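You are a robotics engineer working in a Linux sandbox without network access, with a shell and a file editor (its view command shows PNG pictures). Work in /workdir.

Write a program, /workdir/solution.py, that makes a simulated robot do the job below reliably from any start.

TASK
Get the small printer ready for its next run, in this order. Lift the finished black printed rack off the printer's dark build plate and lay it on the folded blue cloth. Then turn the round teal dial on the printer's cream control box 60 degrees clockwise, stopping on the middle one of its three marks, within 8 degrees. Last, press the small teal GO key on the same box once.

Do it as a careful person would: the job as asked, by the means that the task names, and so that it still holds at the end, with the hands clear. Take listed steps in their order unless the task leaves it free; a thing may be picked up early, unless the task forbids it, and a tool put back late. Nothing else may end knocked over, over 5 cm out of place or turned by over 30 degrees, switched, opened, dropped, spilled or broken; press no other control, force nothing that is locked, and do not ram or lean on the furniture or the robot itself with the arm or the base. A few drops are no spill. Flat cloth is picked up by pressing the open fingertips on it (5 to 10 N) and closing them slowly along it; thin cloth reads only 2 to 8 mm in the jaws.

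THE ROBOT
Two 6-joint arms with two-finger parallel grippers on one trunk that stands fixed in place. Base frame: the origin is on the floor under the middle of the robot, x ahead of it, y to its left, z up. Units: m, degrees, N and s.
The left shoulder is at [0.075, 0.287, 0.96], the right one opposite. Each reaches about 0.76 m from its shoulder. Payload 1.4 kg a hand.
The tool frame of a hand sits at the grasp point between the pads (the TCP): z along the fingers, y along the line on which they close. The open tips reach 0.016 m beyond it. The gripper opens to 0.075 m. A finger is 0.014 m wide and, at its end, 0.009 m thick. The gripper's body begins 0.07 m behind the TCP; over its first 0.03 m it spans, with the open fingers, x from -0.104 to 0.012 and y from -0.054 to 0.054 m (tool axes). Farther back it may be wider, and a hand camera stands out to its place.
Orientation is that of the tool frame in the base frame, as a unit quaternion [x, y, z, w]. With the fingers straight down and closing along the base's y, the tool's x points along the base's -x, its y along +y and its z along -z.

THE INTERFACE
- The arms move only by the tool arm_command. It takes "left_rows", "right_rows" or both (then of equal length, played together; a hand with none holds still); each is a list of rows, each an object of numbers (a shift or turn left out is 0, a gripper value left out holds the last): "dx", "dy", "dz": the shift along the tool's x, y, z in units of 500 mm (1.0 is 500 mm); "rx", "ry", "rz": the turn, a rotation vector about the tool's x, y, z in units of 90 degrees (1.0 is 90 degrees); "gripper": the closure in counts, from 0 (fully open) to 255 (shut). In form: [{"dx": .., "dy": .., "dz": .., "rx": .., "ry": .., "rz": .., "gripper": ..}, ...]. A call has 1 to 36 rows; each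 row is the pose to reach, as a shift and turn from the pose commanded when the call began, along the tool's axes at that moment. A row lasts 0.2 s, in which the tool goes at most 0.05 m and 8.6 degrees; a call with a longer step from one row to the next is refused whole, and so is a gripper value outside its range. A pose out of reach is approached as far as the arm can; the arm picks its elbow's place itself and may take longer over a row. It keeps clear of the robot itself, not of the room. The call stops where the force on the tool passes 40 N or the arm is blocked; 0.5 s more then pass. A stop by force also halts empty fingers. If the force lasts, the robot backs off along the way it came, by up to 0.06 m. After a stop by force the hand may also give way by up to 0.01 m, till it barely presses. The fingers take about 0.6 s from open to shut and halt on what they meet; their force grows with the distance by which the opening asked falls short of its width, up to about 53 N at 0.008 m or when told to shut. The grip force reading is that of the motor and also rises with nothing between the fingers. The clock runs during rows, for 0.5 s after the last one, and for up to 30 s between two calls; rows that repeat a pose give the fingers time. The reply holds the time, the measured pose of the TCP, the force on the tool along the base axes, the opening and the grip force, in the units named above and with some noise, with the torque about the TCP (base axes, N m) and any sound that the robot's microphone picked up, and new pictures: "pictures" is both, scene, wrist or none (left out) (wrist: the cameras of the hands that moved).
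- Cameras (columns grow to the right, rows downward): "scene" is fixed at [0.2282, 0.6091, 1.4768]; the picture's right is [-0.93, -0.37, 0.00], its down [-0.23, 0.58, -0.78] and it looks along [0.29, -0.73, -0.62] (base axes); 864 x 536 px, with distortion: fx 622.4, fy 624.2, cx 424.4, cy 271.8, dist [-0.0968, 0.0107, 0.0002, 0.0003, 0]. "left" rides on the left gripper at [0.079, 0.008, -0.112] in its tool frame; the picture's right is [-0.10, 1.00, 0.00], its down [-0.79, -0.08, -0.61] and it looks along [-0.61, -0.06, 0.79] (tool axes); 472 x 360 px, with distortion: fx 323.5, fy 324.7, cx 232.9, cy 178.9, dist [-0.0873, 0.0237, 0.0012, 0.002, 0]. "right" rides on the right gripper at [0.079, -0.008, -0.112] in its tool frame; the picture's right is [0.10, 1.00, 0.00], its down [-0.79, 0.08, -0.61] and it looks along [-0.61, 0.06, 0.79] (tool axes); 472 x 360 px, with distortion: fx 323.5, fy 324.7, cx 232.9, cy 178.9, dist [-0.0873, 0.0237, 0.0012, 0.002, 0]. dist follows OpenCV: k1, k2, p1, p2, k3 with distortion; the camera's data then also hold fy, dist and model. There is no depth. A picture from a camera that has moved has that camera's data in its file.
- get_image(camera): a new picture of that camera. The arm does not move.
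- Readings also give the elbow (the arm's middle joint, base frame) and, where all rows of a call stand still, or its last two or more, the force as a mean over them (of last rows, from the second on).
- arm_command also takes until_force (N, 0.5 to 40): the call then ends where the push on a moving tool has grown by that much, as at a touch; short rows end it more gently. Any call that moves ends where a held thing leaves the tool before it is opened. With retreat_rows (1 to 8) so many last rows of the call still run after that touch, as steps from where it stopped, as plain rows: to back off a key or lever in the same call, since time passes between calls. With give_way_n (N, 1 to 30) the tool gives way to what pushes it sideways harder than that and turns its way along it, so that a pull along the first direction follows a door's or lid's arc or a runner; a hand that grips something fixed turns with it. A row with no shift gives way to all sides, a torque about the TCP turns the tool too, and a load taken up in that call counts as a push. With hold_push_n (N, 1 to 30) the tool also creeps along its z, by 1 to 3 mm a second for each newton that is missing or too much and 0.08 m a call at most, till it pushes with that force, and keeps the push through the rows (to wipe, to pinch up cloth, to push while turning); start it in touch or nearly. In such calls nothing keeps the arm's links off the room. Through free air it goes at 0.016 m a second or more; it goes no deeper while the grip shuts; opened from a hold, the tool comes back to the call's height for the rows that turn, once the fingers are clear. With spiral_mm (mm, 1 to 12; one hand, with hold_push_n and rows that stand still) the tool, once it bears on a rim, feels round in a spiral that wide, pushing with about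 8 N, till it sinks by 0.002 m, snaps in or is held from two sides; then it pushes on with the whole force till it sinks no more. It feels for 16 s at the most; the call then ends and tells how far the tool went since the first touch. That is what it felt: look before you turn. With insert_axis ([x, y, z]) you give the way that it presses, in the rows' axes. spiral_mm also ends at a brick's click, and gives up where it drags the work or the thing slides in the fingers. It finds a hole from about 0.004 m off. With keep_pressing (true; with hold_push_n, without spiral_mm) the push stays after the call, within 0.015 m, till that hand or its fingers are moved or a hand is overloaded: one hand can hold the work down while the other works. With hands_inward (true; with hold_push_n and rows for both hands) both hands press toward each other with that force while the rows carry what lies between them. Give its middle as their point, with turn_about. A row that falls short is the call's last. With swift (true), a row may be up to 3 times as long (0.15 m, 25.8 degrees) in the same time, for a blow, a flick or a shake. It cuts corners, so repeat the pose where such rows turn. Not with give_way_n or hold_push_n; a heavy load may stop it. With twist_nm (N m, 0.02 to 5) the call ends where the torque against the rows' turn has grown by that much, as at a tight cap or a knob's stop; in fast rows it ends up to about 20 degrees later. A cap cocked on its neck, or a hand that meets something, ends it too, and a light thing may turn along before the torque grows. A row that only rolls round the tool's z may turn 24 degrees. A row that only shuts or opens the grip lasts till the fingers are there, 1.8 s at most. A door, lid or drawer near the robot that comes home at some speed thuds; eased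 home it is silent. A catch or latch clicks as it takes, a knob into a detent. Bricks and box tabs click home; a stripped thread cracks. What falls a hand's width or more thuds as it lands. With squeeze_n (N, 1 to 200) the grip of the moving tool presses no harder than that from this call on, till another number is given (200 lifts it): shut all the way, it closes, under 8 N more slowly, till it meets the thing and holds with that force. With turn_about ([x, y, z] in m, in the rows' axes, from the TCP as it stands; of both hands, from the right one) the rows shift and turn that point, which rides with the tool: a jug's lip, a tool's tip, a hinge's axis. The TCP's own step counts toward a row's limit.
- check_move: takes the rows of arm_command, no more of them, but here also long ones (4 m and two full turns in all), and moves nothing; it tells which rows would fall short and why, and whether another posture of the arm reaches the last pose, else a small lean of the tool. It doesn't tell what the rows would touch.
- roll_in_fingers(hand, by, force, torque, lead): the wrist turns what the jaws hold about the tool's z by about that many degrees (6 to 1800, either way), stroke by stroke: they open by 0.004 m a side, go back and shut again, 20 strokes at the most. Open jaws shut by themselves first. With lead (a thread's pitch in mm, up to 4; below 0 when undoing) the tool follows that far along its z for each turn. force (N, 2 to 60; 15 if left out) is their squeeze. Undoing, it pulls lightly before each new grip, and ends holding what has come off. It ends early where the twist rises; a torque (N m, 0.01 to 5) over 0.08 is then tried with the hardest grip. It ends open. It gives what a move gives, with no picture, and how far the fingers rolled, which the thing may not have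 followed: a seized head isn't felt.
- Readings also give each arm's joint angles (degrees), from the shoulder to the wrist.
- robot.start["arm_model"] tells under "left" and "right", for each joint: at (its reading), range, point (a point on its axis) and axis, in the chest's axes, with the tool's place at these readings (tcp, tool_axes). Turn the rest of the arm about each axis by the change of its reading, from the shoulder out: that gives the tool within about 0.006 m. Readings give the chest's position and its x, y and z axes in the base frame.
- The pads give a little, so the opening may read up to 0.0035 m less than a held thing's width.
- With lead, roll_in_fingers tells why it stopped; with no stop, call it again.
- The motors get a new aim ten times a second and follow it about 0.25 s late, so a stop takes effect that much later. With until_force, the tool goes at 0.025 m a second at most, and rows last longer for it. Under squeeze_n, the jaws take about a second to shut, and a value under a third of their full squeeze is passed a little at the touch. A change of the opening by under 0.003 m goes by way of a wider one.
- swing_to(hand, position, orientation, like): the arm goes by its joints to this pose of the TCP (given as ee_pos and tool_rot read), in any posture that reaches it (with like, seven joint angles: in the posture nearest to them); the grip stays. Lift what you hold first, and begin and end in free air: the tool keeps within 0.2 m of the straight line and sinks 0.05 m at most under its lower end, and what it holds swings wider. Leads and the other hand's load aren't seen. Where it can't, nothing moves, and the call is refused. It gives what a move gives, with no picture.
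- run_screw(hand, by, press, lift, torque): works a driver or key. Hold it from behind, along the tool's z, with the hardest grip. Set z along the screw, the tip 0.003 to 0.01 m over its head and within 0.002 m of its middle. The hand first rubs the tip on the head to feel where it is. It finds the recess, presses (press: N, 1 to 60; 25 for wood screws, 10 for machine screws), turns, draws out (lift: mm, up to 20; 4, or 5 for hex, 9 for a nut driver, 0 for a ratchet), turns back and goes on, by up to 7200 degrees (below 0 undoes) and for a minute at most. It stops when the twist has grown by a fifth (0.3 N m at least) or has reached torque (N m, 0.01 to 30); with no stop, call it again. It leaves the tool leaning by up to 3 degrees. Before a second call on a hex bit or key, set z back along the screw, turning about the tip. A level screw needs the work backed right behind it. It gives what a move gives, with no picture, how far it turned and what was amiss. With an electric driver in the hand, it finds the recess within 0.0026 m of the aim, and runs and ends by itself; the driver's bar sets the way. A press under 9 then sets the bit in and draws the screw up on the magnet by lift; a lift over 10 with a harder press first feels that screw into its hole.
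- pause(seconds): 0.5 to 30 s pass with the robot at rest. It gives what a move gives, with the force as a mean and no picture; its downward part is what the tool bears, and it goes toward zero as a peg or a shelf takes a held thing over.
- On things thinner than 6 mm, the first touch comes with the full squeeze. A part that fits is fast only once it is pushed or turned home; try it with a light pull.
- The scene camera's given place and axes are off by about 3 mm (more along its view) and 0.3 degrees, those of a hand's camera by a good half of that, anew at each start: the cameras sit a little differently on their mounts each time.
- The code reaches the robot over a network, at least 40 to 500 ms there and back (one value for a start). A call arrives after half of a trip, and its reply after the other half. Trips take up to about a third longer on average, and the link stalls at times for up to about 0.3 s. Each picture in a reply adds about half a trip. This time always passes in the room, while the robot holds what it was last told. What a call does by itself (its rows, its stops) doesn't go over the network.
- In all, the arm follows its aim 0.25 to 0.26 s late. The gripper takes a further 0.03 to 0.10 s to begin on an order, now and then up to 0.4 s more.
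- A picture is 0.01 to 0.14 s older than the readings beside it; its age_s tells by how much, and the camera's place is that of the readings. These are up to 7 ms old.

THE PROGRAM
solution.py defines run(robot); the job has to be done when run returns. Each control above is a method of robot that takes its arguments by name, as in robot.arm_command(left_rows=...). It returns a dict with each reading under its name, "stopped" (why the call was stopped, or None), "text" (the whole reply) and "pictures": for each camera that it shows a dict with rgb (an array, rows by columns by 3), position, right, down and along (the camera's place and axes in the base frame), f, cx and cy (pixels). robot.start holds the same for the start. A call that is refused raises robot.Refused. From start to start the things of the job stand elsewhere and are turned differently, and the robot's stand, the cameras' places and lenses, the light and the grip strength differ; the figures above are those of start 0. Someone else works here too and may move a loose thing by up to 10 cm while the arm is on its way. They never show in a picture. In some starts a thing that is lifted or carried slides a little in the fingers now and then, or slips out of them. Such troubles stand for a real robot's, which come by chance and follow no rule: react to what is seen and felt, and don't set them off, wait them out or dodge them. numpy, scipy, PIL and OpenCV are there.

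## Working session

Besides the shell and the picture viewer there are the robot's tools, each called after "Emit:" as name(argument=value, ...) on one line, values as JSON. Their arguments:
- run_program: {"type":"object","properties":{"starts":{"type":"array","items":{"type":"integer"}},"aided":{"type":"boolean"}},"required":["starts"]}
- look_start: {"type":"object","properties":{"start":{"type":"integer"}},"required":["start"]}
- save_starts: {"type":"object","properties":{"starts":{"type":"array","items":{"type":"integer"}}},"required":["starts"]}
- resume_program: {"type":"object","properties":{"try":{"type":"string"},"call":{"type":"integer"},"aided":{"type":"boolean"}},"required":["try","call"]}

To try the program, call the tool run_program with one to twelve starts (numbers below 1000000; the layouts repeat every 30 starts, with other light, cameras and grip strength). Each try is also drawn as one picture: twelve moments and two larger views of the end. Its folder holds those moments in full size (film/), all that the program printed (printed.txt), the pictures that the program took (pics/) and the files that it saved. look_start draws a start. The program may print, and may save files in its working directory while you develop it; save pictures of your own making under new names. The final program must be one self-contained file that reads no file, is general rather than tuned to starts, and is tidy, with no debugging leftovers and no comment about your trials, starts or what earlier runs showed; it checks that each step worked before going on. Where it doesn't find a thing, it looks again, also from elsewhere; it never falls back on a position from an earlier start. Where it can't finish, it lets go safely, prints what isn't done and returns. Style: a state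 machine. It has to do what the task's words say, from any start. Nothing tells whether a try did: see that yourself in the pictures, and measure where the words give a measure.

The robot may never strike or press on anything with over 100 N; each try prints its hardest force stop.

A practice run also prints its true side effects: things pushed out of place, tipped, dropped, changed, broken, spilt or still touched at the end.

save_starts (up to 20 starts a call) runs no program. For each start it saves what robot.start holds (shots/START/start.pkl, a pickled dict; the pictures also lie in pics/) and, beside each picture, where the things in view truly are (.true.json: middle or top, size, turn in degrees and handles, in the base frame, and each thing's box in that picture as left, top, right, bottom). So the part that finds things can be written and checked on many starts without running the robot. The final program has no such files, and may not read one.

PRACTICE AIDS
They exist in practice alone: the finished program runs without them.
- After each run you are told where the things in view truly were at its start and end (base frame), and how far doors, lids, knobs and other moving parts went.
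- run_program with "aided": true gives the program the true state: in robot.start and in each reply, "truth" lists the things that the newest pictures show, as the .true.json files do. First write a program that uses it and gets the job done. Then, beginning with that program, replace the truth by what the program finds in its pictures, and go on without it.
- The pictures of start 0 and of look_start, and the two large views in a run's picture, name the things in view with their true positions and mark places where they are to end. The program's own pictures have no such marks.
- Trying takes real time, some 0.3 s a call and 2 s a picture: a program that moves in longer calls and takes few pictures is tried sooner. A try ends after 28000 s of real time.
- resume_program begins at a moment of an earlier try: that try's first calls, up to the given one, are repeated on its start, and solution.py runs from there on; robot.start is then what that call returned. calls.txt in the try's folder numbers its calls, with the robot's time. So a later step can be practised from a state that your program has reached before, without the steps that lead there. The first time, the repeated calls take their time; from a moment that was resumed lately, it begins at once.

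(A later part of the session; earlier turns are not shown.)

```bash
cd /workdir; cat dev/src/10_head* dev/src/20_models* dev/src/30_kin* dev/src/40_vision*
```

```text
"""Get the small printer ready for its next run.

The job is a state machine (see Job): find the printer, lay the rack on the cloth, turn the
dial to its middle mark, press GO once, and take the hands away.

The arms' readings are off by degrees, so every picture of the control panel also serves to
calibrate the camera and the arm that took it (see Survey). All planning is done in the printer's
frame: origin on the floor under the dial, x into the desk, y to the left, z up.
Lengths are in metres and angles in radians unless a name says otherwise.
"""
import cv2
import numpy as np
from scipy.ndimage import map_coordinates
from scipy.optimize import least_squares, minimize
from scipy.spatial.transform import Rotation

DEG = np.pi / 180
X, Y, Z = np.eye(3)
HANDS = ("left", "right")


class Trouble(Exception):
    """A step did not work out as planned."""


# ---------------------------------------------------------------- poses and shapes

def unit(v):
    return v / np.linalg.norm(v, axis=-1, keepdims=True)


def pose(axes=np.eye(3), origin=(0, 0, 0)):
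    """4 x 4 pose; like most helpers here it also takes stacks of values."""
    axes, origin = np.asarray(axes, float), np.asarray(origin, float)
    T = np.zeros(np.broadcast_shapes(axes.shape[:-2], origin.shape[:-1]) + (4, 4))
    T[..., :3, :3], T[..., :3, 3], T[..., 3, 3] = axes, origin, 1
    return T


def shift(v):
    return pose(origin=v)


def turn(rotvec):
    rotvec = np.asarray(rotvec, float)
    axes = Rotation.from_rotvec(rotvec.reshape(-1, 3)).as_matrix()
    return pose(axes.reshape(rotvec.shape[:-1] + (3, 3)))


def yawed(angle):
    return turn(np.multiply.outer(angle, Z))


def above(T, height):
    return shift(np.multiply.outer(height, Z)) @ T


def inv(T):
    back = np.swapaxes(T[..., :3, :3], -1, -2)
    return pose(back, -np.einsum("...ij,...j->...i", back, T[..., :3, 3]))


def apply(T, points):
    return np.asarray(points, float) @ np.swapaxes(T[..., :3, :3], -1, -2) + (
        T[:3, 3] if T.ndim == 2 else T[..., None, :3, 3])


def from_vector(v):
    """Pose from six numbers: a rotation vector and a shift."""
    return shift(v[..., 3:6]) @ turn(v[..., :3])


def to_vector(T):
    rotvec = Rotation.from_matrix(T[..., :3, :3].reshape(-1, 3, 3)).as_rotvec()
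    return np.concatenate([rotvec.reshape(T.shape[:-2] + (3,)), T[..., :3, 3]], -1)


def between(A, B, share):
    """Poses on the straight way from A to B."""
    return A @ from_vector(np.multiply.outer(share, to_vector(inv(A) @ B)))


def yaw_of(T):
    return np.arctan2(T[..., 1, 0], T[..., 0, 0])


def wrap(angle, period=2 * np.pi):
    return (angle + period / 2) % period - period / 2


def grid(*axes):
    """All combinations of the given values, one flat array for each."""
    return [a.ravel() for a in np.meshgrid(*axes, indexing="ij")]


def rectangle(x0, x1, y0, y1):
    return np.array([(x0, y0), (x1, y0), (x1, y1), (x0, y1)])


def circle(radius, count=24):
    angles = np.arange(count) * 2 * np.pi / count
    return radius * np.c_[np.cos(angles), np.sin(angles)]


def level(polygon, z):
    return np.c_[polygon, np.full(len(polygon), z)]


def prism(polygon, z0, z1):
    return np.vstack([level(polygon, z0), level(polygon, z1)])


# ---------------------------------------------------------------- the things of the job

DESK_Z, PLATE_Z, CLOTH_Z = 0.760, 0.850, 0.780
DESK_EDGE_X = -0.112
PLATE = (-0.029, 0.211, -0.347, -0.093)

# The control panel slopes by 20 degrees. Its own frame lies at the foot of the dial.
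PANEL = shift((0, 0, 0.799)) @ turn(-20 * DEG * Y)
DIAL_RADIUS, DIAL_TOP, POINTER_TOP = 0.0164, 0.010, 0.011
DIAL_MIDDLE_MARK = 0.0                  # pointer angle about the panel's z; it starts at +60 degrees
GO_KEY = np.array([-0.012, -0.048, 0.0012])
PANEL_PARTS = [apply(PANEL, part) for part in (
    level(rectangle(0.04415, 0.07977, -0.05875, 0.03487), -0.0009),     # display
    prism(circle(DIAL_RADIUS), 0.0001, DIAL_TOP),                       # dial
    prism(rectangle(-0.0165, -0.0075, -0.055, -0.041), -0.001, 0.0012),  # GO key
    prism(rectangle(0.0155, 0.0245, -0.0585, -0.0415), -0.001, 0.0012))]  # TYPE key
PANEL_POINTS = np.vstack([PANEL_PARTS[0], PANEL_PARTS[1][24::6], PANEL_PARTS[2][4:], PANEL_PARTS[3][4:]])

# The rack is a slab with five teeth. Its frame: x along it, y toward the teeth, z from its underside.
RACK_LENGTH, RACK_WIDTH, RACK_HEIGHT = 0.168, 0.063, 0.020
RACK_SLAB = np.array([(-0.083, -0.0315), (0.070, -0.0315), (0.084, -0.013), (0.084, 0.006), (-0.083, 0.006)])
RACK_TOOTH = np.array([(-0.081, 0.006), (-0.054, 0.006), (-0.064, 0.0285), (-0.083, 0.0315)])
RACK_FACES = [level(RACK_SLAB, 0.0155)] + [level(RACK_TOOTH + (0.034 * k, 0), 0.019) for k in range(5)]
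RACK_BOX = prism(rectangle(-0.084, 0.084, -0.0315, 0.0315), 0, RACK_HEIGHT)
RACK_BALLS = level(np.transpose(grid(np.linspace(-0.076, 0.076, 6), (-0.024, 0.024))), RACK_HEIGHT / 2)

CLOTH_SIDE = 0.164
CLOTH_AREA, CLOTH_STEP = (-0.18, 0.24, -0.06, 0.56), 0.002      # the part of the desk that is searched for it

# What the arms keep clear of: (frame, low corner, high corner).
FURNITURE = [
    (pose(), (DESK_EDGE_X, -1.5, 0.62), (0.8, 1.5, DESK_Z)),            # desk
    (PANEL, (-0.034, -0.068, -0.06), (0.089, 0.044, 0.001)),            # control box
    (PANEL, (-0.017, -0.017, 0.0), (0.017, 0.017, DIAL_TOP)),           # dial
    (pose(), (PLATE[0], PLATE[2], 0.7), (0.45, PLATE[3], PLATE_Z)),     # bed and build plate
    (pose(), (-0.055, -0.33, 0.7), (0.0, -0.11, 0.826)),                # front of the bed's frame
    (pose(), (0.19, -0.42, 0.7), (0.40, 0.05, 1.25)),                   # gantry
    (pose(), (0.155, -0.15, 0.92), (0.23, -0.08, 1.05)),                # print head
    (pose(), (0.13, -0.13, 1.05), (0.25, 0.13, 1.35)),                  # arch of the feed tube
    (pose(), (0.16, 0.06, 0.7), (0.30, 0.14, 1.1)),                     # its way down to the spool
    (pose(), (0.15, 0.12, 0.7), (0.8, 1.5, 0.87)),                      # spool and loose things
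    (pose(), (0.0, 0.50, 0.7), (0.8, 1.5, 0.80)),                       # tools farther along the desk
    (pose(), (0.33, 0.48, 0.7), (0.8, 1.5, 1.10)),                      # filament dryer
    (pose(), (-0.11, -0.50, 0.7), (0.8, -0.37, 0.80)),                  # cords beside the printer
    (pose(), (0.05, -1.5, 0.7), (0.8, -0.48, 1.6)),                     # the neighbouring printer
]
# Until the printer is found, the arms stay close to the robot and high up (base frame).
UNSEEN_ROOM = [(pose(), (0.1, -2, 0), (2, 2, 0.90)), (pose(), (0.44, -2, 0), (2, 2, 2))]
# The robot's cross-beam and mast, in the base frame.
TRUNK = [((-0.10, -0.43, 0.0), (0.175, 0.43, 0.86)), ((-0.05, -0.04, 0.8), (0.03, 0.04, 2.0))]


def box_gaps(points, boxes):
    """Distance from each point to the nearest box."""
    nearest = np.inf
    for frame, low, high in boxes:
        local = (points - frame[:3, 3]) @ frame[:3, :3]
        outside = np.maximum(np.subtract(low, local), np.subtract(local, high))
        gap = np.linalg.norm(np.maximum(outside, 0), axis=-1) + np.minimum(outside.max(-1), 0)
        nearest = np.minimum(nearest, gap)
    return nearest


# ---------------------------------------------------------------- the arm

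# Joint values: azimuth, shoulder, elbow bend (0 is straight), wrist pitch, wrist swing, roll.
# An arm's root frame lies on its first axis at the height of the shoulder.
SHOULDER_OUT, UPPER_ARM, FOREARM, WRIST, FOREARM_KINK = 0.02, 0.264, 0.2522, 0.074, 13.76 * DEG
HUB_TO_TCP = np.array([0.044, 0, 0.1663])
JOINT_LOW = np.array([-140, -80, 14, -85, -84, -114]) * DEG
JOINT_HIGH = np.array([140, 112, 155, 85, 84, 114]) * DEG
FULL_OPENING, TIP_REACH, TIP_HALF_WIDTH = 0.075, 0.016, 0.007
FINGERTIP_BALLS = 6


def _fingers(opening):
    """Outline of each finger (tool frame) at its tip, its waist and its root."""
    half = opening / 2
    cuts = ((TIP_REACH, -0.007, 0.007, 0.0, 0.006), (-0.020, -0.042, 0.009, -0.001, 0.016),
            (-0.050, -0.104, 0.012, -0.003, 0.035), (-0.066, -0.104, 0.012, -0.003, 0.035))
    return [[level(rectangle(x0, x1, side * (half + y0), side * (half + y1)), z) for z, x0, x1, y0, y1 in cuts]
            for side in (-1, 1)]


def _hand_balls(opening):
    """Balls (x, y, z, radius) in the tool frame that stand for the hand; fingertips first."""
    half = opening / 2
    balls = [(x, s * (half + 0.004), 0.011, 0.005) for x in (-0.003, 0.003) for s in (-1, 1)]
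    balls += [(x, s * (half + 0.008), -0.022, 0.006) for x in (0.004, -0.036) for s in (-1, 1)]
    for s in (-1, 1):
        balls += [(x, s * (half + 0.025), -0.056, 0.011) for x in (0.002, -0.048, -0.096)]
        balls += [(x, s * 0.022, -0.072, 0.014) for x in (-0.002, -0.048, -0.092)]
    balls += [(-0.044, 0, z, 0.031) for z in (-0.105, -0.14, -0.175)] + [(-0.08, 0, -0.098, 0.02)]
    balls += [(0.088, 0, -0.118, 0.02), (0.055, 0, -0.121, 0.009), (0.025, 0, -0.121, 0.009)]
    return np.array(balls)


def _chain(q):
    """Tool pose and the balls (centres, radii) of the links, in the root frame."""
    azimuth, shoulder, bend, pitch, swing, roll = (q[..., i, None] for i in range(6))
    out, across = np.cos(azimuth) * X + np.sin(azimuth) * Y, np.cos(azimuth) * Y - np.sin(azimuth) * X

    def heading(angle):
        return np.sin(angle) * out + np.cos(angle) * Z

    start = SHOULDER_OUT * out
    elbow = start + UPPER_ARM * heading(shoulder)
    wrist = elbow + FOREARM * heading(shoulder + bend)
    slope = shoulder + bend + FOREARM_KINK + pitch
    hub, inward = wrist + WRIST * heading(slope), heading(slope + np.pi / 2)
    z = np.cos(swing) * heading(slope) + np.sin(swing) * across
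    x = np.cos(roll) * inward + np.sin(roll) * np.cross(z, inward)
    tool = pose(np.stack([x, np.cross(z, x), z], -1), hub + HUB_TO_TCP[0] * x + HUB_TO_TCP[2] * z)
    knee = elbow + 0.06 * heading(shoulder + bend + FOREARM_KINK - np.pi / 2)
    centres = [start + (elbow - start) * t for t in (0.35, 0.7, 1)]
    centres += [knee + (wrist - knee) * t for t in (0, 0.25, 0.5, 0.75, 1)] + [hub - 0.07 * inward]
    return tool, np.stack(centres, -2), np.array([0.045, 0.045, 0.055, 0.05, 0.04, 0.04, 0.04, 0.045, 0.045])


def forward(q):
    return _chain(q)[0]


def inverse(T):
    """Joint values for a tool pose in the root frame; out of reach, the bend comes out as 0."""
    x, z = T[..., :3, 0], T[..., :3, 2]
    hub = T[..., :3, 3] - T[..., :3, :3] @ HUB_TO_TCP
    azimuth = np.arctan2(hub[..., 1], hub[..., 0])
    out = np.cos(azimuth)[..., None] * X + np.sin(azimuth)[..., None] * Y
    slope = np.arctan2((z * out).sum(-1), z[..., 2]) % (2 * np.pi)
    swing = np.arcsin(np.clip((z * np.cross(Z, out)).sum(-1), -1, 1))
    far = (hub * out).sum(-1) - SHOULDER_OUT - WRIST * np.sin(slope)
    high = hub[..., 2] - WRIST * np.cos(slope)
    bend = np.arccos(np.clip((far ** 2 + high ** 2 - UPPER_ARM ** 2 - FOREARM ** 2) / (2 * UPPER_ARM * FOREARM), -1, 1))
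    shoulder = np.arctan2(far, high) - np.arctan2(FOREARM * np.sin(bend), UPPER_ARM + FOREARM * np.cos(bend))
    inward = np.cos(slope)[..., None] * out - np.sin(slope)[..., None] * Z
    roll = np.arctan2((np.cross(inward, x) * z).sum(-1), (inward * x).sum(-1))
    return np.stack([azimuth, shoulder, bend, slope - shoulder - bend - FOREARM_KINK, swing, roll], -1)


def joint_room(q):
    """How far the joints are from their nearest limit; negative beyond it."""
    return np.minimum(q - JOINT_LOW, JOINT_HIGH - q).min(-1)


def arm_balls(root, q, opening):
    """Centres and radii of the balls that stand for an arm; fingertips first."""
    tool, centres, radii = _chain(q)
    hand = _hand_balls(opening)
    centres = np.concatenate([apply(tool, hand[:, :3]), centres], -2)
    return apply(root, centres), np.r_[hand[:, 3], radii]


def hand_solids(opening):
    """Convex pieces (tool frame) of the hand that its own camera sees."""
    pieces = [np.vstack(cuts[i:i + 2]) for cuts in _fingers(opening) for i in range(3)]
    return pieces + [prism(rectangle(-0.104, 0.012, -0.075, 0.075), -0.075, -0.060)]


# ---------------------------------------------------------------- pictures

class View:
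    """A picture together with its camera's pose in the printer's frame."""

    def __init__(self, picture, place):
        self.place = place
        self.rgb = np.asarray(picture["rgb"], np.float32)
        self.focal = np.array([picture["f"], picture.get("fy", picture["f"])])
        self.centre = np.array([picture["cx"], picture["cy"]])
        self.dist = np.asarray(picture.get("dist", np.zeros(5)), float)
        self.free = np.ones(self.rgb.shape[:2], np.float32)     # 0 where the robot hides the room
        self.free[:3], self.free[-3:], self.free[:, :3], self.free[:, -3:] = 0, 0, 0, 0
        self._edges = {}

    def edges(self, blur):
        if blur not in self._edges:
            self._edges[blur] = edge_field(self.rgb, self.free, blur)
        return self._edges[blur]

    def pixels(self, local):
        """Pixels of points given in the camera's frame."""
        flat = local[..., :2] / np.maximum(local[..., 2:], 1e-3)
        x, y = np.clip(flat[..., 0], -3, 3), np.clip(flat[..., 1], -3, 3)
        k1, k2, p1, p2, k3 = self.dist
        r2 = np.minimum(x * x + y * y, 1.5)
        gain = 1 + r2 * (k1 + r2 * (k2 + r2 * k3))
        bent = np.stack([x * gain + 2 * p1 * x * y + p2 * (r2 + 2 * x * x),
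                         y * gain + p1 * (r2 + 2 * y * y) + 2 * p2 * x * y], -1)
        return bent * self.focal + self.centre

    def project(self, points, place=None):
        return self.pixels(apply(inv(self.place if place is None else place), points))

    def ray(self, pixel):
        matrix = np.array([[self.focal[0], 0, self.centre[0]], [0, self.focal[1], self.centre[1]], [0, 0, 1]])
        flat = cv2.undistortPoints(np.array([[pixel]], float), matrix, self.dist).ravel()
        return self.place[:3, :3] @ unit(np.r_[flat, 1])

    def hide_solid(self, local, rim=3):
        """Mask a convex solid given in the camera's frame."""
        hull = cv2.convexHull(np.int32(self.pixels(local)))
        cv2.fillConvexPoly(self.free, hull, 0)
        cv2.polylines(self.free, [hull], True, 0, 2 * rim)

    def hide_balls(self, centres, radii):
        for local, radius in zip(apply(inv(self.place), centres), radii):
            if local[2] > radius:
                self.hide_solid(local + level(circle(radius, 12), 0))

    def sample(self, image, pixels):
        where = [pixels[..., 1], pixels[..., 0]]
        if image.ndim == 2:
            return map_coordinates(image, where, order=1)
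        return np.stack([map_coordinates(image[..., c], where, order=1) for c in range(image.shape[2])], -1)

    def plan(self, surface, bounds, step):
        """A surface seen square on (rows along its x, columns along its y), and where it is well in sight."""
        xs, ys = np.arange(bounds[0], bounds[1], step), np.arange(bounds[2], bounds[3], step)
        points = apply(surface, level(np.transpose(grid(xs, ys)), 0)).reshape(len(xs), len(ys), 3)
        pixels = np.float32(self.project(points))
        rgb, free = (cv2.remap(image, pixels, None, cv2.INTER_LINEAR) for image in (self.rgb, self.free))
        return rgb, (free > 0.99) & (unit(self.place[:3, 3] - points) @ surface[:3, 2] > 0.25)


def tealness(rgb):
    red, green, blue = np.moveaxis(rgb + 5, -1, 0)
    return ((green - red) / (green + red) > 0.14) & (abs(green - blue) / (green + blue) < 0.13) & (green > 35)


def blueness(rgb):
    red, green, blue = np.moveaxis(rgb + 5, -1, 0)
    return (blue > 1.45 * red) & (blue > 1.28 * green) & (blue > 35)


# ---------------------------------------------------------------- the control panel

def _panel_probes():
    """Spots on the panel that should look cream, dark and teal."""
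    cream = [(x, y) for x in (-0.025, 0.040) for y in (-0.056, -0.04, -0.02, 0.0, 0.02, 0.036)]
    cream += [(0.004, -0.048), (-0.008, -0.029), (-0.008, 0.029), (0.004, -0.03), (0.031, -0.05)]
    dark = [(x, y) for x in (0.050, 0.074) for y in (-0.052, -0.032, -0.012, 0.008, 0.028)]
    teal = np.vstack([level(circle(0.009, 6), DIAL_TOP), [GO_KEY + 0.0045 * Y * s for s in (-1, 1)]])
    return [apply(PANEL, spots) for spots in (level(np.array(cream), -0.001), level(np.array(dark), -0.001), teal)]


PANEL_PROBES = _panel_probes()
DIAL_MIDDLE = apply(PANEL, (0, 0, 0.7 * DIAL_TOP))


def panel_likeness(view, places):
    """How much the picture looks like the panel (0 to 1) from each of these camera poses."""
    cream, dark, teal = (view.sample(view.rgb, view.project(spots, places)) for spots in PANEL_PROBES)
    seen = [view.sample(view.free, view.project(spots, places)) for spots in PANEL_PROBES]
    white = np.maximum(np.median(cream[..., 0], -1, keepdims=True), 60)
    fits = [(cream[..., 0] > 0.72 * white) & (cream[..., 2] < 1.2 * cream[..., 0]),
            dark[..., 0] < 0.68 * white, tealness(teal)]
    return np.prod([((fit * s).sum(-1) + 0.5) / (s.sum(-1) + 1 + 0.2 * (1 - s).sum(-1))
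                    for fit, s in zip(fits, seen)], 0) ** 0.5


def teal_spots(view):
    """Rays toward teal blobs, with the distance at which each would be as large as the dial."""
    mask = (tealness(cv2.blur(view.rgb, (2, 2))) & (view.free > 0)).astype(np.uint8)
    _, _, stats, centres = cv2.connectedComponentsWithStats(cv2.morphologyEx(mask, cv2.MORPH_CLOSE, np.ones((5, 5))))
    return [(view.ray(centre - 0.5), view.focal[0] * DIAL_RADIUS / np.sqrt(area / np.pi))
            for centre, area in zip(centres[1:], stats[1:, cv2.CC_STAT_AREA]) if area >= 30]


def search_panel(view):
    """Camera poses from which the picture may show the panel, the likeliest first.

    Only the height and the slope of view.place are relied on, and those loosely.
    """
    found = []
    for ray, size_distance in teal_spots(view):
        distance = (DIAL_MIDDLE[2] - view.place[2, 3]) / min(ray[2], -0.05)
        if 0.5 < size_distance / distance < 2.2:
            scale, yaw = grid(np.array([0.88, 0.94, 1, 1.06, 1.13]), np.arange(0, 360, 4) * DEG)
            places = shift(DIAL_MIDDLE) @ yawed(yaw) @ pose(view.place[:3, :3], -np.outer(scale * distance, ray))
            likeness = panel_likeness(view, places) - 0.3 * abs(scale - 1)
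            found.append((likeness.max(), places[likeness >= likeness.max() - 1e-6]))
    return [places[len(places) // 2] for score, places in sorted(found, key=lambda f: -f[0])[:3] if score > 0.5]


def aim_at_panel(view):
    """Camera poses near view.place that are turned so as to put the dial on a teal blob."""
    wanted = DIAL_MIDDLE - view.place[:3, 3]
    places = []
    for ray, size_distance in teal_spots(view):
        axis = np.cross(ray, unit(wanted))
        if np.linalg.norm(axis) < 14 * DEG and 0.6 < size_distance / np.linalg.norm(wanted) < 2:
            rolls = turn(np.outer(np.arange(-8, 9, 2) * DEG, unit(wanted)))
            options = shift(view.place[:3, 3]) @ rolls @ turn(axis) @ pose(view.place[:3, :3])
            likeness = panel_likeness(view, options)
            best = options[likeness >= likeness.max() - 1e-6]
            places.append((likeness.max(), best[len(best) // 2]))
    return [place for score, place in sorted(places, key=lambda p: -p[0])[:2] if score > 0.4]


def _outline(view, place, solid):
    """Points on the outline of a convex solid as the camera sees it, with outward normals."""
    corners = view.project(solid, place)
    hull = cv2.convexHull(corners.astype(np.float32), returnPoints=False).ravel()
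    trim = 1.5 if len(solid) <= 8 else 0
    points, normals = [], []
    for i, j in zip(hull, np.roll(hull, -1)):
        side = corners[j] - corners[i]
        length = np.hypot(*side)
        if length > 2 * trim + 1:
            normal = np.array([side[1], -side[0]]) / length
            count = int(np.clip((length - 2 * trim) / 3, 1, 30))
            for t in (trim + (np.arange(count) + 0.5) / count * (length - 2 * trim)) / length:
                points.append(solid[i] + t * (solid[j] - solid[i]))
                normals.append(normal * np.sign(normal @ (corners[i] - corners[hull].mean(0))))
    return np.reshape(points, (-1, 3)), np.reshape(normals, (-1, 2))


def _panel_edges(view, place, reach):
    """Outline points of the panel's parts and the dark-to-cream edges found next to them."""
    points, normals = map(np.vstack, zip(*(_outline(view, place, part) for part in PANEL_PARTS)))
    pixels = view.project(points, place)
    steps = np.arange(-reach - 2, reach + 2.1, 0.5)
    line = pixels[:, None] + normals[:, None] * steps[:, None]
    aside = normals[:, None, ::-1] * (-1, 1)
    profile = sum(view.sample(view.rgb[..., 0], line + k * aside) for k in (-1, 0, 1)) / 3
    rise, rows = profile[:, 4:] - profile[:, :-4], np.arange(len(points))
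    peak = rise[:, 2:-2].argmax(1) + 2
    weights = np.maximum(np.stack([rise[rows, peak + k] for k in range(-2, 3)], 1) - rise[rows, peak, None] / 2, 0)
    offsets = steps[peak + 2] + weights @ np.arange(-1, 1.1, 0.5) / (weights.sum(1) + 1e-9)
    found = pixels + normals * offsets[:, None]
    good = (rise[rows, peak] > 0.13 * profile.max(1) + 5) & (view.sample(view.free, found) > 0.99)
    return points[good], normals[good], found[good], len(points)


def fit_panel(view, place):
    """Refine a camera pose on the panel's edges.

    Returns the pose and the information matrix of its error (a small motion in the printer's
    frame about the dial), or None where the picture does not bear the fit out.
    """
    centred, size = shift(DIAL_MIDDLE), view.focal[0] / np.linalg.norm(place[:3, 3] - DIAL_MIDDLE)
    hold = np.array([1 / 0.06] * 3 + [1 / 0.01] * 3 + [3])
    for reach in np.maximum(np.array([0.007, 0.005, 0.003, 0.0015, 0.001]) * size, 2):
        points, normals, found, wanted = _panel_edges(view, place, reach)
        if len(points) < 25:
            return None

        def misses(v):
            moved = centred @ from_vector(v) @ inv(centred) @ place
            return np.r_[((view.project(points, moved) - found) * normals).sum(1) + v[6], v * hold]

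        fit = least_squares(misses, np.zeros(7), loss="cauchy", f_scale=reach / 6, x_scale=1 / hold, max_nfev=25)
        place = centred @ from_vector(fit.x) @ inv(centred) @ place
    close = abs(fit.fun[:-7]) < 0.6
    if close.sum() < max(25, 0.4 * wanted) or close.mean() < 0.7 or panel_likeness(view, place) < 0.6:
        return None
    slopes = np.vstack([fit.jac[:-7][close] / 0.25, np.diag(hold)])
    return place, np.linalg.inv(np.linalg.inv(slopes.T @ slopes)[:6, :6])


def pointer_angle(view):
    """Angle of the dial's white pointer about the panel's z, or None where it is not clearly seen."""
    spots = np.transpose(grid(*[np.linspace(-0.014, 0.014, 113)] * 2))
    spots = spots[np.linalg.norm(spots, axis=1) < 0.014]
    pixels = view.project(apply(PANEL, level(spots, POINTER_TOP)))
    red = view.sample(view.rgb[..., 0], pixels)
    glow = red - np.median(red)
    if view.sample(view.free, pixels).min() < 0.99 or glow.max() < 0.4 * np.median(red):
        return None
    weights, spots = np.maximum(glow - 0.4 * glow.max(), 0), spots @ (1, 1j)
    middle = np.average(spots, weights=weights)
    skew = wrap(np.angle(weights @ (spots - middle) ** 2) / 2 - np.angle(middle), np.pi)
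    return np.angle(middle) + skew / 2 if abs(skew) < 5 * DEG and abs(middle) > 0.007 else None


def display_text(view):
    """The display's lettering as a pattern that can be compared with another, or None where it is hidden."""
    rgb, shown = view.plan(PANEL, (0.050, 0.074, -0.054, 0.030), 0.0005)
    letters = cv2.GaussianBlur(rgb[..., 1], (0, 0), 1.5) - cv2.GaussianBlur(rgb[..., 1], (0, 0), 5)
    return unit(letters.ravel()) if shown.all() and letters.std() > 4 else None
```

```bash
cd /workdir; cat dev/src/45_things* dev/src/50_survey*
```

```text
# ---------------------------------------------------------------- the rack and the cloth

def edge_field(rgb, free, blur):
    """Edges of brightness and colour as (cos, sin) of twice their normal's angle, whatever their contrast."""
    logs = np.log(rgb + 10)
    field = 0
    for channel in (logs.mean(-1), 2 * (logs[..., 2] - logs[..., 0])):
        down, right = np.gradient(cv2.GaussianBlur(channel, (0, 0), blur) * blur)
        field = field + (right + 1j * down) ** 2
    field = field / np.sqrt((abs(field) + 1e-9) * (cv2.GaussianBlur(abs(field), (0, 0), 2.5 * blur) + 0.02 ** 2))
    inside = cv2.erode(np.float32(free > 0.99), np.ones((5, 5)))
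    return np.float32(np.dstack([field.real, field.imag]) * inside[..., None])


def _along(starts, ends, spacing=0.003):
    """Points spread over straight edges, each with its stretch of the edge as a vector."""
    points, stretches = [], []
    for start, end in zip(starts, ends):
        count = int(np.ceil(np.linalg.norm(end - start) / spacing))
        points += [start + (end - start) * (k + 0.5) / count for k in range(count)]
        stretches += [(end - start) / count] * count
    return np.array(points), np.array(stretches)


_TOPS = np.vstack(RACK_FACES), np.vstack([np.roll(face, -1, 0) for face in RACK_FACES])
_FEET = [corners * (1, 1, 0) for corners in _TOPS]
RACK_TOP_EDGES = _along(*_TOPS, 0.001)
RACK_EDGES = _along(np.vstack([_TOPS[0], _FEET[0], _FEET[0]]), np.vstack([_TOPS[1], _FEET[1], _TOPS[0]]))


def _hidden_by_rack(points, eye):
    """Which of these points the rack hides from the eye (all in the rack's frame)."""
    hidden = np.zeros(len(points), bool)
    for face in RACK_FACES:
        normals = np.vstack([unit(np.cross(np.roll(face, -1, 0) - face, Z)), Z, -Z])
        limits = np.r_[(normals[:-2] * face).sum(1), face[0, 2], 0] - 0.0003
        rate = (eye - points) @ normals.T + 1e-12
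        crossing = (limits - points @ normals.T) / rate
        hidden |= np.where(rate < 0, crossing, 0).max(1).clip(0) < np.where(rate > 0, crossing, 1).min(1)
    return hidden


def apart(rack, other):
    """How far the rack's corners lie from where they are in another pose."""
    return np.linalg.norm(apply(rack, RACK_BOX) - apply(other, RACK_BOX), axis=1).max()


def rack_match(view, racks, blur=1.0):
    """How well the picture's edges bear out each of some close rack poses, and the share in sight."""
    middle = racks[len(racks) // 2]
    shown = ~_hidden_by_rack(RACK_EDGES[0], apply(inv(middle), view.place[:3, 3]))
    points, stretches = RACK_EDGES[0][shown], RACK_EDGES[1][shown]
    pixels = view.project(apply(middle, points))
    runs = (view.project(apply(middle, points + stretches)) - pixels) @ (1, 1j)
    normals = -runs ** 2 / (abs(runs) + 1e-9) / abs(runs).sum()
    field = view.sample(view.edges(blur), view.project(apply(racks, points)))
    return field[..., 0] @ normals.real + field[..., 1] @ normals.imag, view.sample(view.free, pixels) @ abs(normals)


def refine_rack(views, rack):
    """Shift and turn a lying rack to fit the pictures; returns its pose and how well it fits."""
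    steps = np.arange(-2, 3)
    for size in (0.003, 0.002, 0.001, 0.0005):
        dx, dy, dyaw = grid(steps * size, steps * size, steps * size / 0.08)
        racks = rack @ shift(np.c_[dx, dy, 0 * dx]) @ yawed(dyaw)
        fits = []
        for view in views:
            scale = view.focal[0] / np.linalg.norm(view.place[:3, 3] - rack[:3, 3])
            fits.append(rack_match(view, racks, max(1, round(0.6 * size * scale))))
        total = sum(fit for fit, _ in fits)
        rack = racks[total.argmax()]
    return rack, total.max() / max(sum(share for _, share in fits), 0.6)


def search_rack(views, surface, bounds, upturned=False, step=0.002):
    """Poses in which the rack may lie on a surface, the likeliest first."""
    margin = 0.092
    area = np.add(bounds, (-margin, margin, -margin, margin))
    field = sum(edge_field(*view.plan(surface @ shift(0.017 * Z), area, step / 2), 2.0)[::2, ::2] for view in views)
    lying = shift(RACK_HEIGHT * Z) @ turn(np.pi * X) if upturned else pose()
    size = round(margin / step)
    found = []
    for yaw in np.arange(0, 360, 3) * DEG:
        rack = yawed(yaw) @ lying
        cells = np.int32(np.round(apply(rack, RACK_TOP_EDGES[0]) / step)) + size
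        normals = -unit(RACK_TOP_EDGES[1] @ rack[:2, :3].T) @ (1j, 1)
        pattern = np.zeros((2 * size + 1, 2 * size + 1, 2), np.float32)
        np.add.at(pattern, (cells[:, 0], cells[:, 1]), -np.c_[(normals ** 2).real, (normals ** 2).imag])
        scores = cv2.matchTemplate(field, pattern, cv2.TM_CCORR)
        row, column = np.unravel_index(scores.argmax(), scores.shape)
        found.append((scores.max(), surface @ shift((bounds[0] + row * step, bounds[2] + column * step, 0)) @ rack))
    best = []
    for _, rack in sorted(found, key=lambda f: -f[0]):
        if len(best) < 4 and all(apart(rack, other) > 0.015 for other in best):
            best.append(rack)
    return best


def cloth_evidence(views):
    """Seen from above over CLOTH_AREA: 1 where a picture shows blue, a little below 0 where all show something else."""
    blue = shown = False
    for view in views:
        rgb, seen = view.plan(shift((CLOTH_Z - 0.006) * Z), CLOTH_AREA, CLOTH_STEP)
        blue, shown = blue | (blueness(rgb) & seen), shown | seen
    return np.float32(np.where(blue, 1, -0.2 * shown))


def cloth_match(evidence, cloth):
    """The mean evidence within a pose of the cloth: about the share of it that shows as blue."""
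    spots = apply(cloth, level(np.transpose(grid(*[np.linspace(-0.49, 0.49, 50) * CLOTH_SIDE] * 2)), 0))
    return map_coordinates(evidence, (spots[:, :2] - CLOTH_AREA[::2]).T / CLOTH_STEP, order=1).mean()


def search_cloth(evidence):
    """The likeliest pose of the cloth."""
    size = round(0.75 * CLOTH_SIDE / CLOTH_STEP)
    offsets = level(np.transpose(grid(*[np.arange(-size, size + 1) * CLOTH_STEP] * 2)), 0)
    found = []
    for yaw in np.arange(0, 90, 3) * DEG:
        square = np.float32(abs(apply(yawed(-yaw), offsets)).max(1) < CLOTH_SIDE / 2).reshape(2 * size + 1, -1)
        scores = cv2.filter2D(evidence, -1, square / square.sum(), borderType=cv2.BORDER_CONSTANT)
        cell = np.array(np.unravel_index(scores.argmax(), scores.shape))
        found.append((scores.max(), shift(np.r_[CLOTH_AREA[::2] + cell * CLOTH_STEP, CLOTH_Z]) @ yawed(yaw)))
    return max(found, key=lambda f: f[0])[1]


# ---------------------------------------------------------------- calibration

def picture_pose(picture):
    axes = np.transpose([picture["right"], picture["down"], picture["along"]])
    return pose(Rotation.from_matrix(axes).as_matrix(), picture["position"])


def tool_pose(reply, hand):
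    return pose(Rotation.from_quat(reply[hand + "_tool_rot"]).as_matrix(), reply[hand + "_ee_pos"])


class Survey:
    """Where the printer stands and how the cameras and arms differ from their readings.

    One least-squares fit explains all pictures of the panel. Its unknowns: the printer's pose, the
    scene camera's mount and, for each arm, joint offsets, its root's mount and its camera's mount.
    """
    PRINTER, SCENE = slice(0, 6), slice(6, 12)
    ARM = {"left": 12, "right": 30}
    ARM_SPREAD = np.r_[np.array([1, 1, 1.5, 2.5, 2, 2.5]) * DEG, np.array([0.6, 0.6, 0.05]) * DEG, [0.007] * 3,
                       [0.2 * DEG] * 3, [0.0015] * 3]
    SPREAD = np.r_[1e-4, 1e-4, 1, 0.3, 0.3, 0.01, [0.3 * DEG] * 3, 0.003, 0.003, 0.005, ARM_SPREAD, ARM_SPREAD]
    UNEXPLAINED = np.diag(np.r_[[0.12 * DEG] * 3, [0.0005] * 3] ** 2)

    def __init__(self, start):
        chest = pose(np.transpose(start["chest axes"]), start["chest position"])
        self.read_root, self.read_mount = {}, {}
        for hand in HANDS:
            axis, shoulder = start["arm_model"][hand]["point"][:2]
            self.read_root[hand] = shift(apply(chest, (axis[0], axis[1], shoulder[2])))
            self.read_mount[hand] = inv(tool_pose(start, hand)) @ picture_pose(start["pictures"][hand])
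        self.rough = pose()             # the printer in the base frame, before the fit
        self.values = np.zeros(len(self.SPREAD))
        self.sightings = []

    def base(self, values=None):
        """The base frame, seen from the printer's."""
        return inv(self.rough @ from_vector((self.values if values is None else values)[..., self.PRINTER]))

    def arm(self, hand, values=None):
        """An arm's root in the printer's frame, its joint offsets and its camera in the tool frame."""
        own = (self.values if values is None else values)[..., self.ARM[hand]:self.ARM[hand] + 18]
        root = self.base(values) @ self.read_root[hand] @ from_vector(own[..., 6:12])
        return root, own[..., :6], self.read_mount[hand] @ from_vector(own[..., 12:])

    def tool(self, hand, reading, values=None):
        """True tool pose in the printer's frame, from the pose that the motors read."""
        root, offsets, _ = self.arm(hand, values)
        local = inv(self.read_root[hand]) @ reading
        q = inverse(local)
        return root @ forward(q + offsets) @ inv(forward(q)) @ local

    def camera(self, name, reading, values=None):
        """True camera pose in the printer's frame, from the pose given with its picture."""
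        if name == "scene":
            mount = from_vector((self.values if values is None else values)[..., self.SCENE])
            return self.base(values) @ reading @ mount
        return self.tool(name, reading @ inv(self.read_mount[name]), values) @ self.arm(name, values)[2]

    def add(self, name, reading, place, information):
        """Take in one sighting of the panel and fit everything anew."""
        if not self.sightings:
            whole = reading @ inv(place)
            dial = apply(whole, DIAL_MIDDLE)
            self.rough = shift((dial[0], dial[1], 0)) @ yawed(yaw_of(whole))
        weight = np.linalg.cholesky(np.linalg.inv(np.linalg.inv(information) + self.UNEXPLAINED))
        self.sightings.append((name, reading, place, weight))
        nudges = np.vstack([np.zeros(len(self.SPREAD)), np.diag(self.SPREAD) * 1e-4])
        for _ in range(4):
            rows = [(self.values + nudges) / self.SPREAD]
            for sighting in self.sightings:
                miss = self._miss(self.values + nudges, *sighting)
                rows.append(miss / np.sqrt(1 + miss[0] @ miss[0] / 30))
            rows = np.hstack(rows)
            self.values = self.values - np.linalg.lstsq((rows[1:] - rows[0]).T / 1e-4, rows[0], rcond=None)[0] * self.SPREAD

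    def _miss(self, values, name, reading, place, weight):
        centred = shift(DIAL_MIDDLE)
        return to_vector(inv(centred) @ self.camera(name, reading, values) @ inv(place) @ centred) @ weight

    def count(self, name):
        return sum(sighting[0] == name for sighting in self.sightings)
```

```bash
cd /workdir; cat dev/src/60_arm* dev/src/70_plans*
```

```text
# ---------------------------------------------------------------- moving

class Arm:
    """One arm: where it is, where it has room, and its motions. Poses are true ones, in the printer's frame."""
    ROW_SHIFT, ROW_TURN = 0.04, 7 * DEG
    MOST_TRIM = np.r_[[4 * DEG] * 3, 0.018, 0.018, 0.022]
    CLOSE = np.r_[[1.2 * DEG] * 3, 0.0012, 0.0012, 0.003]
    BEARING = 0.014         # an order this far below the tool is more than the joints' friction explains

    def __init__(self, cell, hand):
        self.cell, self.hand = cell, hand
        self.order = tool_pose(cell.reply, hand)    # the commanded pose, as the motors would read it
        self.trim = np.zeros(6)                     # what the order adds to the aim, as the soft joints lag
        self.load = None                            # the held rack, in the tool's frame

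    # Where it is.

    def joints(self, reply=None):
        reading = tool_pose(reply or self.cell.reply, self.hand)
        return inverse(inv(self.cell.survey.read_root[self.hand]) @ reading) + self.cell.survey.arm(self.hand)[1]

    def tool(self):
        return self.cell.survey.tool(self.hand, tool_pose(self.cell.reply, self.hand))

    def opening(self, reply=None):
        return (reply or self.cell.reply)[self.hand + "_opening"]

    def balls(self, reply=None):
        return arm_balls(self.cell.survey.arm(self.hand)[0], self.joints(reply), self.opening(reply))

    # Where it has room.

    def solve(self, tools):
        """Joint values for these tool poses, and how far each is from the joints' limits."""
        root, offsets, _ = self.cell.survey.arm(self.hand)
        q = inverse(inv(root) @ tools)
        return q, np.where(q[..., 2] > 0, joint_room(q - offsets), -1)

    def place_of(self, q):
        return self.cell.survey.arm(self.hand)[0] @ forward(q)

    def clearance(self, q, opening=None, tips=True, partner=True):
        """Distance of the arm and its load from the room and from the other arm."""
        centres, radii = arm_balls(self.cell.survey.arm(self.hand)[0], q, self.opening() if opening is None else opening)
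        if not tips:
            centres, radii = centres[..., FINGERTIP_BALLS:, :], radii[FINGERTIP_BALLS:]
        elif self.load is not None:
            centres = np.concatenate([centres, apply(self.place_of(q) @ self.load, RACK_BALLS)], -2)
            radii = np.r_[radii, np.full(len(RACK_BALLS), RACK_HEIGHT / 2)]
        gaps = box_gaps(centres, self.cell.obstacles(loose=tips))
        if partner:
            for centre, radius in zip(*self.cell.partner(self).balls()):
                gaps = np.minimum(gaps, np.linalg.norm(centres - centre, axis=-1) - radius - 0.02)
        return (gaps - radii).min(-1)

    def _route(self, start, goal, vias, joints_of, room):
        """Joint values along a free way of up to three straight legs, or None.

        The legs are straight in some coordinates that joints_of turns into joint values. Close to its
        ends, the way needs no more room than there is at them.
        """
        ends = joints_of(np.array([start, goal]))
        end_gaps = self.clearance(ends)

        def passable(starts, stops):
            q = joints_of(np.linspace(starts, stops, 25, axis=-2))
            wanted = (end_gaps - 0.003 + 0.05 * np.linalg.norm(q[..., None, :] - ends, axis=-1)).min(-1)
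            inside = joint_room(q) > min(joint_room(ends).min(), 5 * DEG) - DEG
            return (inside & (self.clearance(q) >= np.minimum(wanted, room))).all(-1)

        def way(*corners):
            return joints_of(np.vstack([np.linspace(a, b, 60) for a, b in zip(corners, corners[1:])]))

        if passable(start, goal):
            return way(start, goal)
        vias = vias[joint_room(joints_of(vias)) > 6 * DEG]
        vias = vias[self.clearance(joints_of(vias)) > room]
        vias = vias[np.argsort(np.linalg.norm(joints_of(vias)[:, None] - ends, axis=-1).sum(1))]
        firsts, lasts = [], []
        for batch in np.array_split(vias, len(vias) // 20 + 1) if len(vias) else []:
            out, back = passable(start, batch), passable(batch, goal)
            if (out & back).any():
                return way(start, batch[out & back][0], goal)
            firsts, lasts = firsts + list(batch[out]), lasts + list(batch[back])
        for first in firsts[:10] if lasts else []:
            free = passable(first, np.array(lasts[:20]))
            if free.any():
                return way(start, first, lasts[free.argmax()], goal)
        return None

    def route(self, goal, room):
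        """A free way to these joint values, or None."""
        start, random = self.joints(), np.random.default_rng(0)
        vias = start + (goal - start) * random.random((600, 1))
        vias = vias + random.normal(size=(600, 6)) * random.uniform(5, 45, (600, 1)) * DEG
        return self._route(start, goal, vias, lambda q: q, room)

    def level_route(self, target, room):
        """A free way to a tool pose on which the load stays level and over the desk, or None."""
        here, there, random = self.tool() @ self.load, target @ self.load, np.random.default_rng(0)
        start = np.r_[here[:3, 3], yaw_of(here)]
        goal = np.r_[there[:3, 3], start[3] + wrap(yaw_of(there) - start[3])]
        vias = start + (goal - start) * random.random((600, 1)) + random.normal(size=(600, 4)) * (0.04, 0.04, 0.03, 0.3)
        vias = vias[vias[:, 0] > DESK_EDGE_X + 0.07]
        return self._route(start, goal, vias, lambda v: self.solve(shift(v[..., :3]) @ yawed(v[..., 3]) @ inv(self.load))[0], room)

    # Its motions.

    def _order_for(self, tools):
        root, offsets, _ = self.cell.survey.arm(self.hand)
        local = inv(root) @ tools
        q = inverse(local)
        return self.cell.survey.read_root[self.hand] @ forward(q - offsets) @ inv(forward(q)) @ local

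    def _trimmed(self, orders):
        return pose(turn(self.trim[:3])[:3, :3] @ orders[..., :3, :3], orders[..., :3, 3] + self.trim[3:])

    def send(self, orders, grip=None, **options):
        """One call through these commanded poses; a stop raises Trouble."""
        steps = to_vector(inv(self.order) @ orders) / np.repeat([90 * DEG, 0.5], 3)
        rows = [dict(zip(("rx", "ry", "rz", "dx", "dy", "dz"), map(float, step))) for step in steps]
        if grip is not None:
            rows = [dict(row, gripper=grip) for row in rows]
        reply = self.cell.reply = self.cell.robot.arm_command(**{self.hand + "_rows": rows}, **options)
        self.order = orders[-1]
        if reply["stopped"]:
            self.order, self.trim = tool_pose(reply, self.hand), np.zeros(6)
            raise Trouble(f"the {self.hand} arm was stopped: {reply['stopped']}")

    def follow(self, tools, pace=1.0):
        """Pass through closely spaced tool poses, starting and stopping softly."""
        orders = self._trimmed(self._order_for(tools))
        lead = to_vector(inv(orders[0]) @ self.order)
        orders = orders @ from_vector(np.linspace(1, 0, len(orders))[:, None] * lead)
        steps = to_vector(inv(orders[:-1]) @ orders[1:])
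        cost = np.maximum(np.linalg.norm(steps[:, :3], axis=1) / self.ROW_TURN,
                          np.linalg.norm(steps[:, 3:], axis=1) / self.ROW_SHIFT)
        spent = np.r_[0, np.cumsum(cost + 1e-9)] / pace
        speeds = np.ones(int(spent[-1]) + 3)
        speeds[[1, -2]], speeds[[0, -1]] = 0.7, 0.3
        marks = np.interp(np.cumsum(speeds) / speeds.sum() * spent[-1], spent, np.arange(len(orders)))
        index = np.minimum(marks.astype(int), len(steps) - 1)
        rows = orders[index] @ from_vector(steps[index] * (marks - index)[:, None])
        for part in np.array_split(rows, len(rows) // 25 + 1):
            self.send(part)

    def travel(self, goal, room=0.035):
        """Go to these joint values by a free way; a load is carried slowly."""
        for wanted in (room, room / 2):
            way = self.route(goal, wanted)
            if way is not None:
                self.trim = np.zeros(6)
                return self.follow(self.place_of(way), 1.0 if self.load is None else 0.5)
        raise Trouble(f"the {self.hand} arm has no free way")

    def carry(self, target, room=0.025):
        """Bring the load to a tool pose, level if that can be done."""
        way = self.level_route(target, room)
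        if way is None:
            return self.travel(self.solve(target)[0], room)
        self.trim = np.zeros(6)
        self.follow(self.place_of(way), 0.5)

    def glide(self, target, pace=0.4):
        """Go straight to a tool pose."""
        self.follow(between(self.tool(), target, np.linspace(0, 1, 30)), pace)

    def miss(self, target):
        """The turn and the shift, along the base's axes, that still lead to a tool pose."""
        wanted, reading = self._order_for(target), tool_pose(self.cell.reply, self.hand)
        return np.r_[to_vector(wanted @ inv(reading))[:3], wanted[:3, 3] - reading[:3, 3]]

    def settle(self, target):
        """In free air: add to the order until the tool is at the target."""
        for _ in range(6):
            miss = self.miss(target)
            if (abs(miss) < self.CLOSE).all():
                break
            self.trim = np.clip(self.trim + miss, -self.MOST_TRIM, self.MOST_TRIM)
            self.send(between(self.order, self._trimmed(self._order_for(target)), np.array([0.5, 1])))

    def land(self, target):
        """Sink to the target or onto what is in the way, bearing on it lightly. Returns the height that is left."""
        self.glide(above(target, 0.003), pace=0.2)
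        for _ in range(5):
            height = -self.miss(target)[5]
            bearing = tool_pose(self.cell.reply, self.hand)[2, 3] - self.order[2, 3]
            if height < 0.001 or bearing > self.BEARING:
                break
            step = min(height + 0.002, self.BEARING + 0.003 - bearing)
            self.trim[5] -= step
            self.send(above(self.order, -step * np.array([0.5, 1])))
        return -self.miss(target)[5]

    def grip(self, opening, **options):
        self.send(np.array([self.order] * 2), round(255 * (1 - opening / FULL_OPENING)), **options)


class Cell:
    """The robot, its newest readings and what is known of the room."""

    def __init__(self, robot):
        self.robot, self.reply = robot, robot.start
        self.survey = Survey(robot.start)
        self.arms = {hand: Arm(self, hand) for hand in HANDS}
        self.rack = self.cloth = None       # their poses, while they are known to lie somewhere

    def partner(self, arm):
        return next(other for other in self.arms.values() if other is not arm)

    def obstacles(self, loose=True):
        base = self.survey.base()
        boxes = [(base, low, high) for low, high in TRUNK] + (FURNITURE if self.survey.sightings else UNSEEN_ROOM)
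        if self.cloth is not None:
            boxes.append((self.cloth, (-CLOTH_SIDE / 2, -CLOTH_SIDE / 2, -0.02), (CLOTH_SIDE / 2, CLOTH_SIDE / 2, 0)))
        if loose and self.rack is not None:
            boxes.append((self.rack, RACK_BOX.min(0), RACK_BOX.max(0)))
        return boxes

    def shoot(self, *cameras):
        """New pictures with the arms at rest, each as (camera, picture, readings)."""
        self.reply = self.robot.pause(seconds=0.5)
        return [(name, self.robot.get_image(camera=name)["pictures"][name], self.reply) for name in cameras]

    def view(self, shot):
        name, picture, reply = shot
        view = View(picture, self.survey.camera(name, picture_pose(picture)))
        for hand, arm in self.arms.items():
            if hand == name:
                for solid in hand_solids(arm.opening(reply)):
                    view.hide_solid(apply(inv(self.survey.arm(hand)[2]), solid))
            else:
                centres, radii = arm.balls(reply)
                view.hide_balls(centres, radii + 0.008)
        return view

    def sight_panel(self, shot):
        """Look for the panel in a picture and take it into the survey. Returns the view, placed by the panel, or None."""
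        view = self.view(shot)
        for place in aim_at_panel(view) + [view.place] if self.survey.sightings else search_panel(view):
            fit = fit_panel(view, place)
            if fit:
                self.survey.add(shot[0], picture_pose(shot[1]), *fit)
                view.place = fit[0]
                return view
        return None

    def viewpoints(self, arm, target, near, far, lowest=40 * DEG, room=0.04):
        """Joint values at which the hand's camera has a clear look at the target, above its fingers."""
        random, count = np.random.default_rng(len(self.survey.sightings)), 6000
        down = np.arcsin(random.uniform(np.sin(lowest), 1, count))
        axes = yawed(random.uniform(0, 2 * np.pi, count)) @ turn(np.outer(down + np.pi / 2, Y))
        eyes = target - axes[:, :3, 2] * random.uniform(near, far, (count, 1))
        cameras = shift(eyes) @ axes @ yawed(random.uniform(0, 2 * np.pi, count)) @ turn(-14 * DEG * X)
        q, joints_room = arm.solve(cameras @ inv(self.survey.arm(arm.hand)[2]))
        q, eyes = q[joints_room > 7 * DEG], eyes[joints_room > 7 * DEG]
        sight_lines = eyes[:, None] + (target - eyes[:, None]) * np.linspace(0, 0.8, 9)[:, None]
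        hidden = box_gaps(sight_lines, FURNITURE).min(1, initial=1) < 0.015 if self.survey.sightings else False
        return q[(arm.clearance(q) > room) & ~np.asarray(hidden)]


# ---------------------------------------------------------------- choosing how to take hold

HOVER = 0.05            # every touch is made straight down from this far above
DIAL_OPENING = 0.054


def leaning(heading, pitch, spot):
    """Tool poses that lean about the closing line, with the fingertips on z = 0 and a spot of the tool over the origin."""
    tools = turn(np.outer(np.pi / 2 + pitch, Y))
    ahead = (tools[:, 0, :3] * spot).sum(1)
    height = TIP_REACH * np.sin(pitch) + TIP_HALF_WIDTH * abs(np.cos(pitch))
    return yawed(heading) @ shift(np.c_[-ahead, 0 * ahead, height]) @ tools


def ease(arm, touches, opening):
    """How well an arm gets to these touches and to the places above them: 1 is at ease, 0 just barely."""
    q, room = arm.solve(np.stack([touches, above(touches, HOVER)]))
    score = np.minimum(room.min(0) / (12 * DEG), 1)
    gaps = arm.clearance(q[:, score > 0], opening, tips=False, partner=False)
    score[score > 0] = np.minimum(score[score > 0], (gaps.min(0, initial=1) - 0.004) / 0.014)
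    return score


def plan_laying(arm, grips, cloth):
    """For each grip (the tool in the rack's frame): how well the rack can be laid on the cloth, and its pose there."""
    yaw, back = grid(np.arange(0, 360, 7.5) * DEG, (0, -0.015, 0.015))
    racks = cloth @ yawed(yaw) @ shift(np.outer(back, X))
    score = ease(arm, racks @ grips[:, None], RACK_WIDTH)
    score = np.where(score > 0, score + 0.5 - 20 * abs(back) + 0.05 * abs(np.sin(2 * yaw)), -1)
    return score.max(1), racks[score.argmax(1)]


def rack_grips(skews):
    """Grips across the rack's width (the tool in the rack's frame), each with a merit.

    The arms reach the rack only with the hand leaning along it. A skewed grip takes it by one end
    and lets the closing fingers turn it straight.
    """
    side, skew, back, pitch = grid((0, np.pi), skews, np.arange(0, 0.081, 0.008), np.arange(15, 111, 3) * DEG)
    spots = yawed(side) @ shift(-np.outer(back, X)) @ yawed(skew)
    ahead, across, _ = np.moveaxis(apply(inv(spots), RACK_TOP_EDGES[0][::3]), -1, 0)
    tip = TIP_REACH * np.cos(pitch) + TIP_HALF_WIDTH * np.sin(pitch)
    heel = tip - 2 * TIP_HALF_WIDTH * np.sin(pitch) - RACK_HEIGHT / np.tan(np.minimum(pitch, 45 * DEG))

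    def span(margin):
        inside = (ahead < tip[:, None] + margin) & (ahead > heel[:, None] - margin)
        return np.where(inside, across, 1).min(1), np.where(inside, across, -1).max(1)

    (low, high), (sure_low, sure_high) = span(0.004), span(-0.008)
    fits = (high - low < FULL_OPENING - 0.006) & (sure_high - sure_low > RACK_WIDTH - 0.007)
    grips = spots @ shift(np.outer((low + high) / 2, Y)) @ leaning(0 * side, pitch, np.zeros(3))
    merit = 0.1 * np.sin(pitch) - 0.3 * (back / 0.06) ** 2 - 60 * np.maximum(high - low - RACK_WIDTH, 0) - abs(skew)
    return grips[fits], merit[fits]


def straightened(grip):
    """A grip as it is once the fingers have turned the rack straight and centred it."""
    skew = wrap(np.arctan2(-grip[0, 1], grip[1, 1]), np.pi)
    return pose(yawed(-skew)[:3, :3] @ grip[:3, :3], grip[:3, 3] * (1, 0, 1))


def plan_pick(arm, rack, cloth):
    """The best grip on the lying rack that also lets it be laid on the cloth, with a score (below 0: none)."""
    best = -1, None
    for skews in ([0], np.r_[-24:0:4, 4:25:4] * DEG):
        grips, merit = rack_grips(skews)
        score = ease(arm, rack @ grips, FULL_OPENING)
        tried = [k for k in np.argsort(-(score + merit)) if score[k] > 0][:150]
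        if tried and best[0] < 1.6:
            laying = plan_laying(arm, np.array([straightened(grip) for grip in grips[tried]]), cloth)[0]
            total = np.where(laying > 0, np.minimum(score[tried], laying - 0.55) + merit[tried] + 1.3, -1)
            best = max(best, (total.max(), grips[tried][total.argmax()]), key=lambda plan: plan[0])
    return best


def on_dial(tools, angle):
    """Tool poses turned about the dial's axis."""
    return PANEL @ yawed(angle) @ inv(PANEL) @ tools


def plan_dial(arm, stroke):
    """The best grip on the dial for turning it by that angle, with a score (below 0: none)."""
    heading, pitch = grid(np.arange(0, 360, 6) * DEG, np.arange(35, 116, 5) * DEG)
    grips = PANEL @ shift(-0.001 * Z) @ leaning(heading, pitch, 0.011 * Z)
    score = ease(arm, on_dial(grips, np.linspace(0, stroke, 4)[:, None]), DIAL_OPENING).min(0)
    score = np.where(score > 0, score + np.sin(pitch), -1)
    return score.max(), grips[score.argmax()]


def plan_key(arm):
    """The best pose of the shut fingers on the GO key, with a score (below 0: none)."""
    heading, pitch = grid(np.arange(0, 360, 6) * DEG, np.arange(35, 116, 5) * DEG)
    lowest_edge = np.outer(np.clip(np.cos(pitch) / 0.25, -1, 1), TIP_HALF_WIDTH * X) + TIP_REACH * Z
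    touches = PANEL @ shift(GO_KEY) @ leaning(heading, pitch, lowest_edge)
    score = ease(arm, touches, 0)
    score = np.where(score > 0, score + np.sin(pitch) + 0.1 * abs(np.sin(heading)), -1)
    return score.max(), touches[score.argmax()]
```

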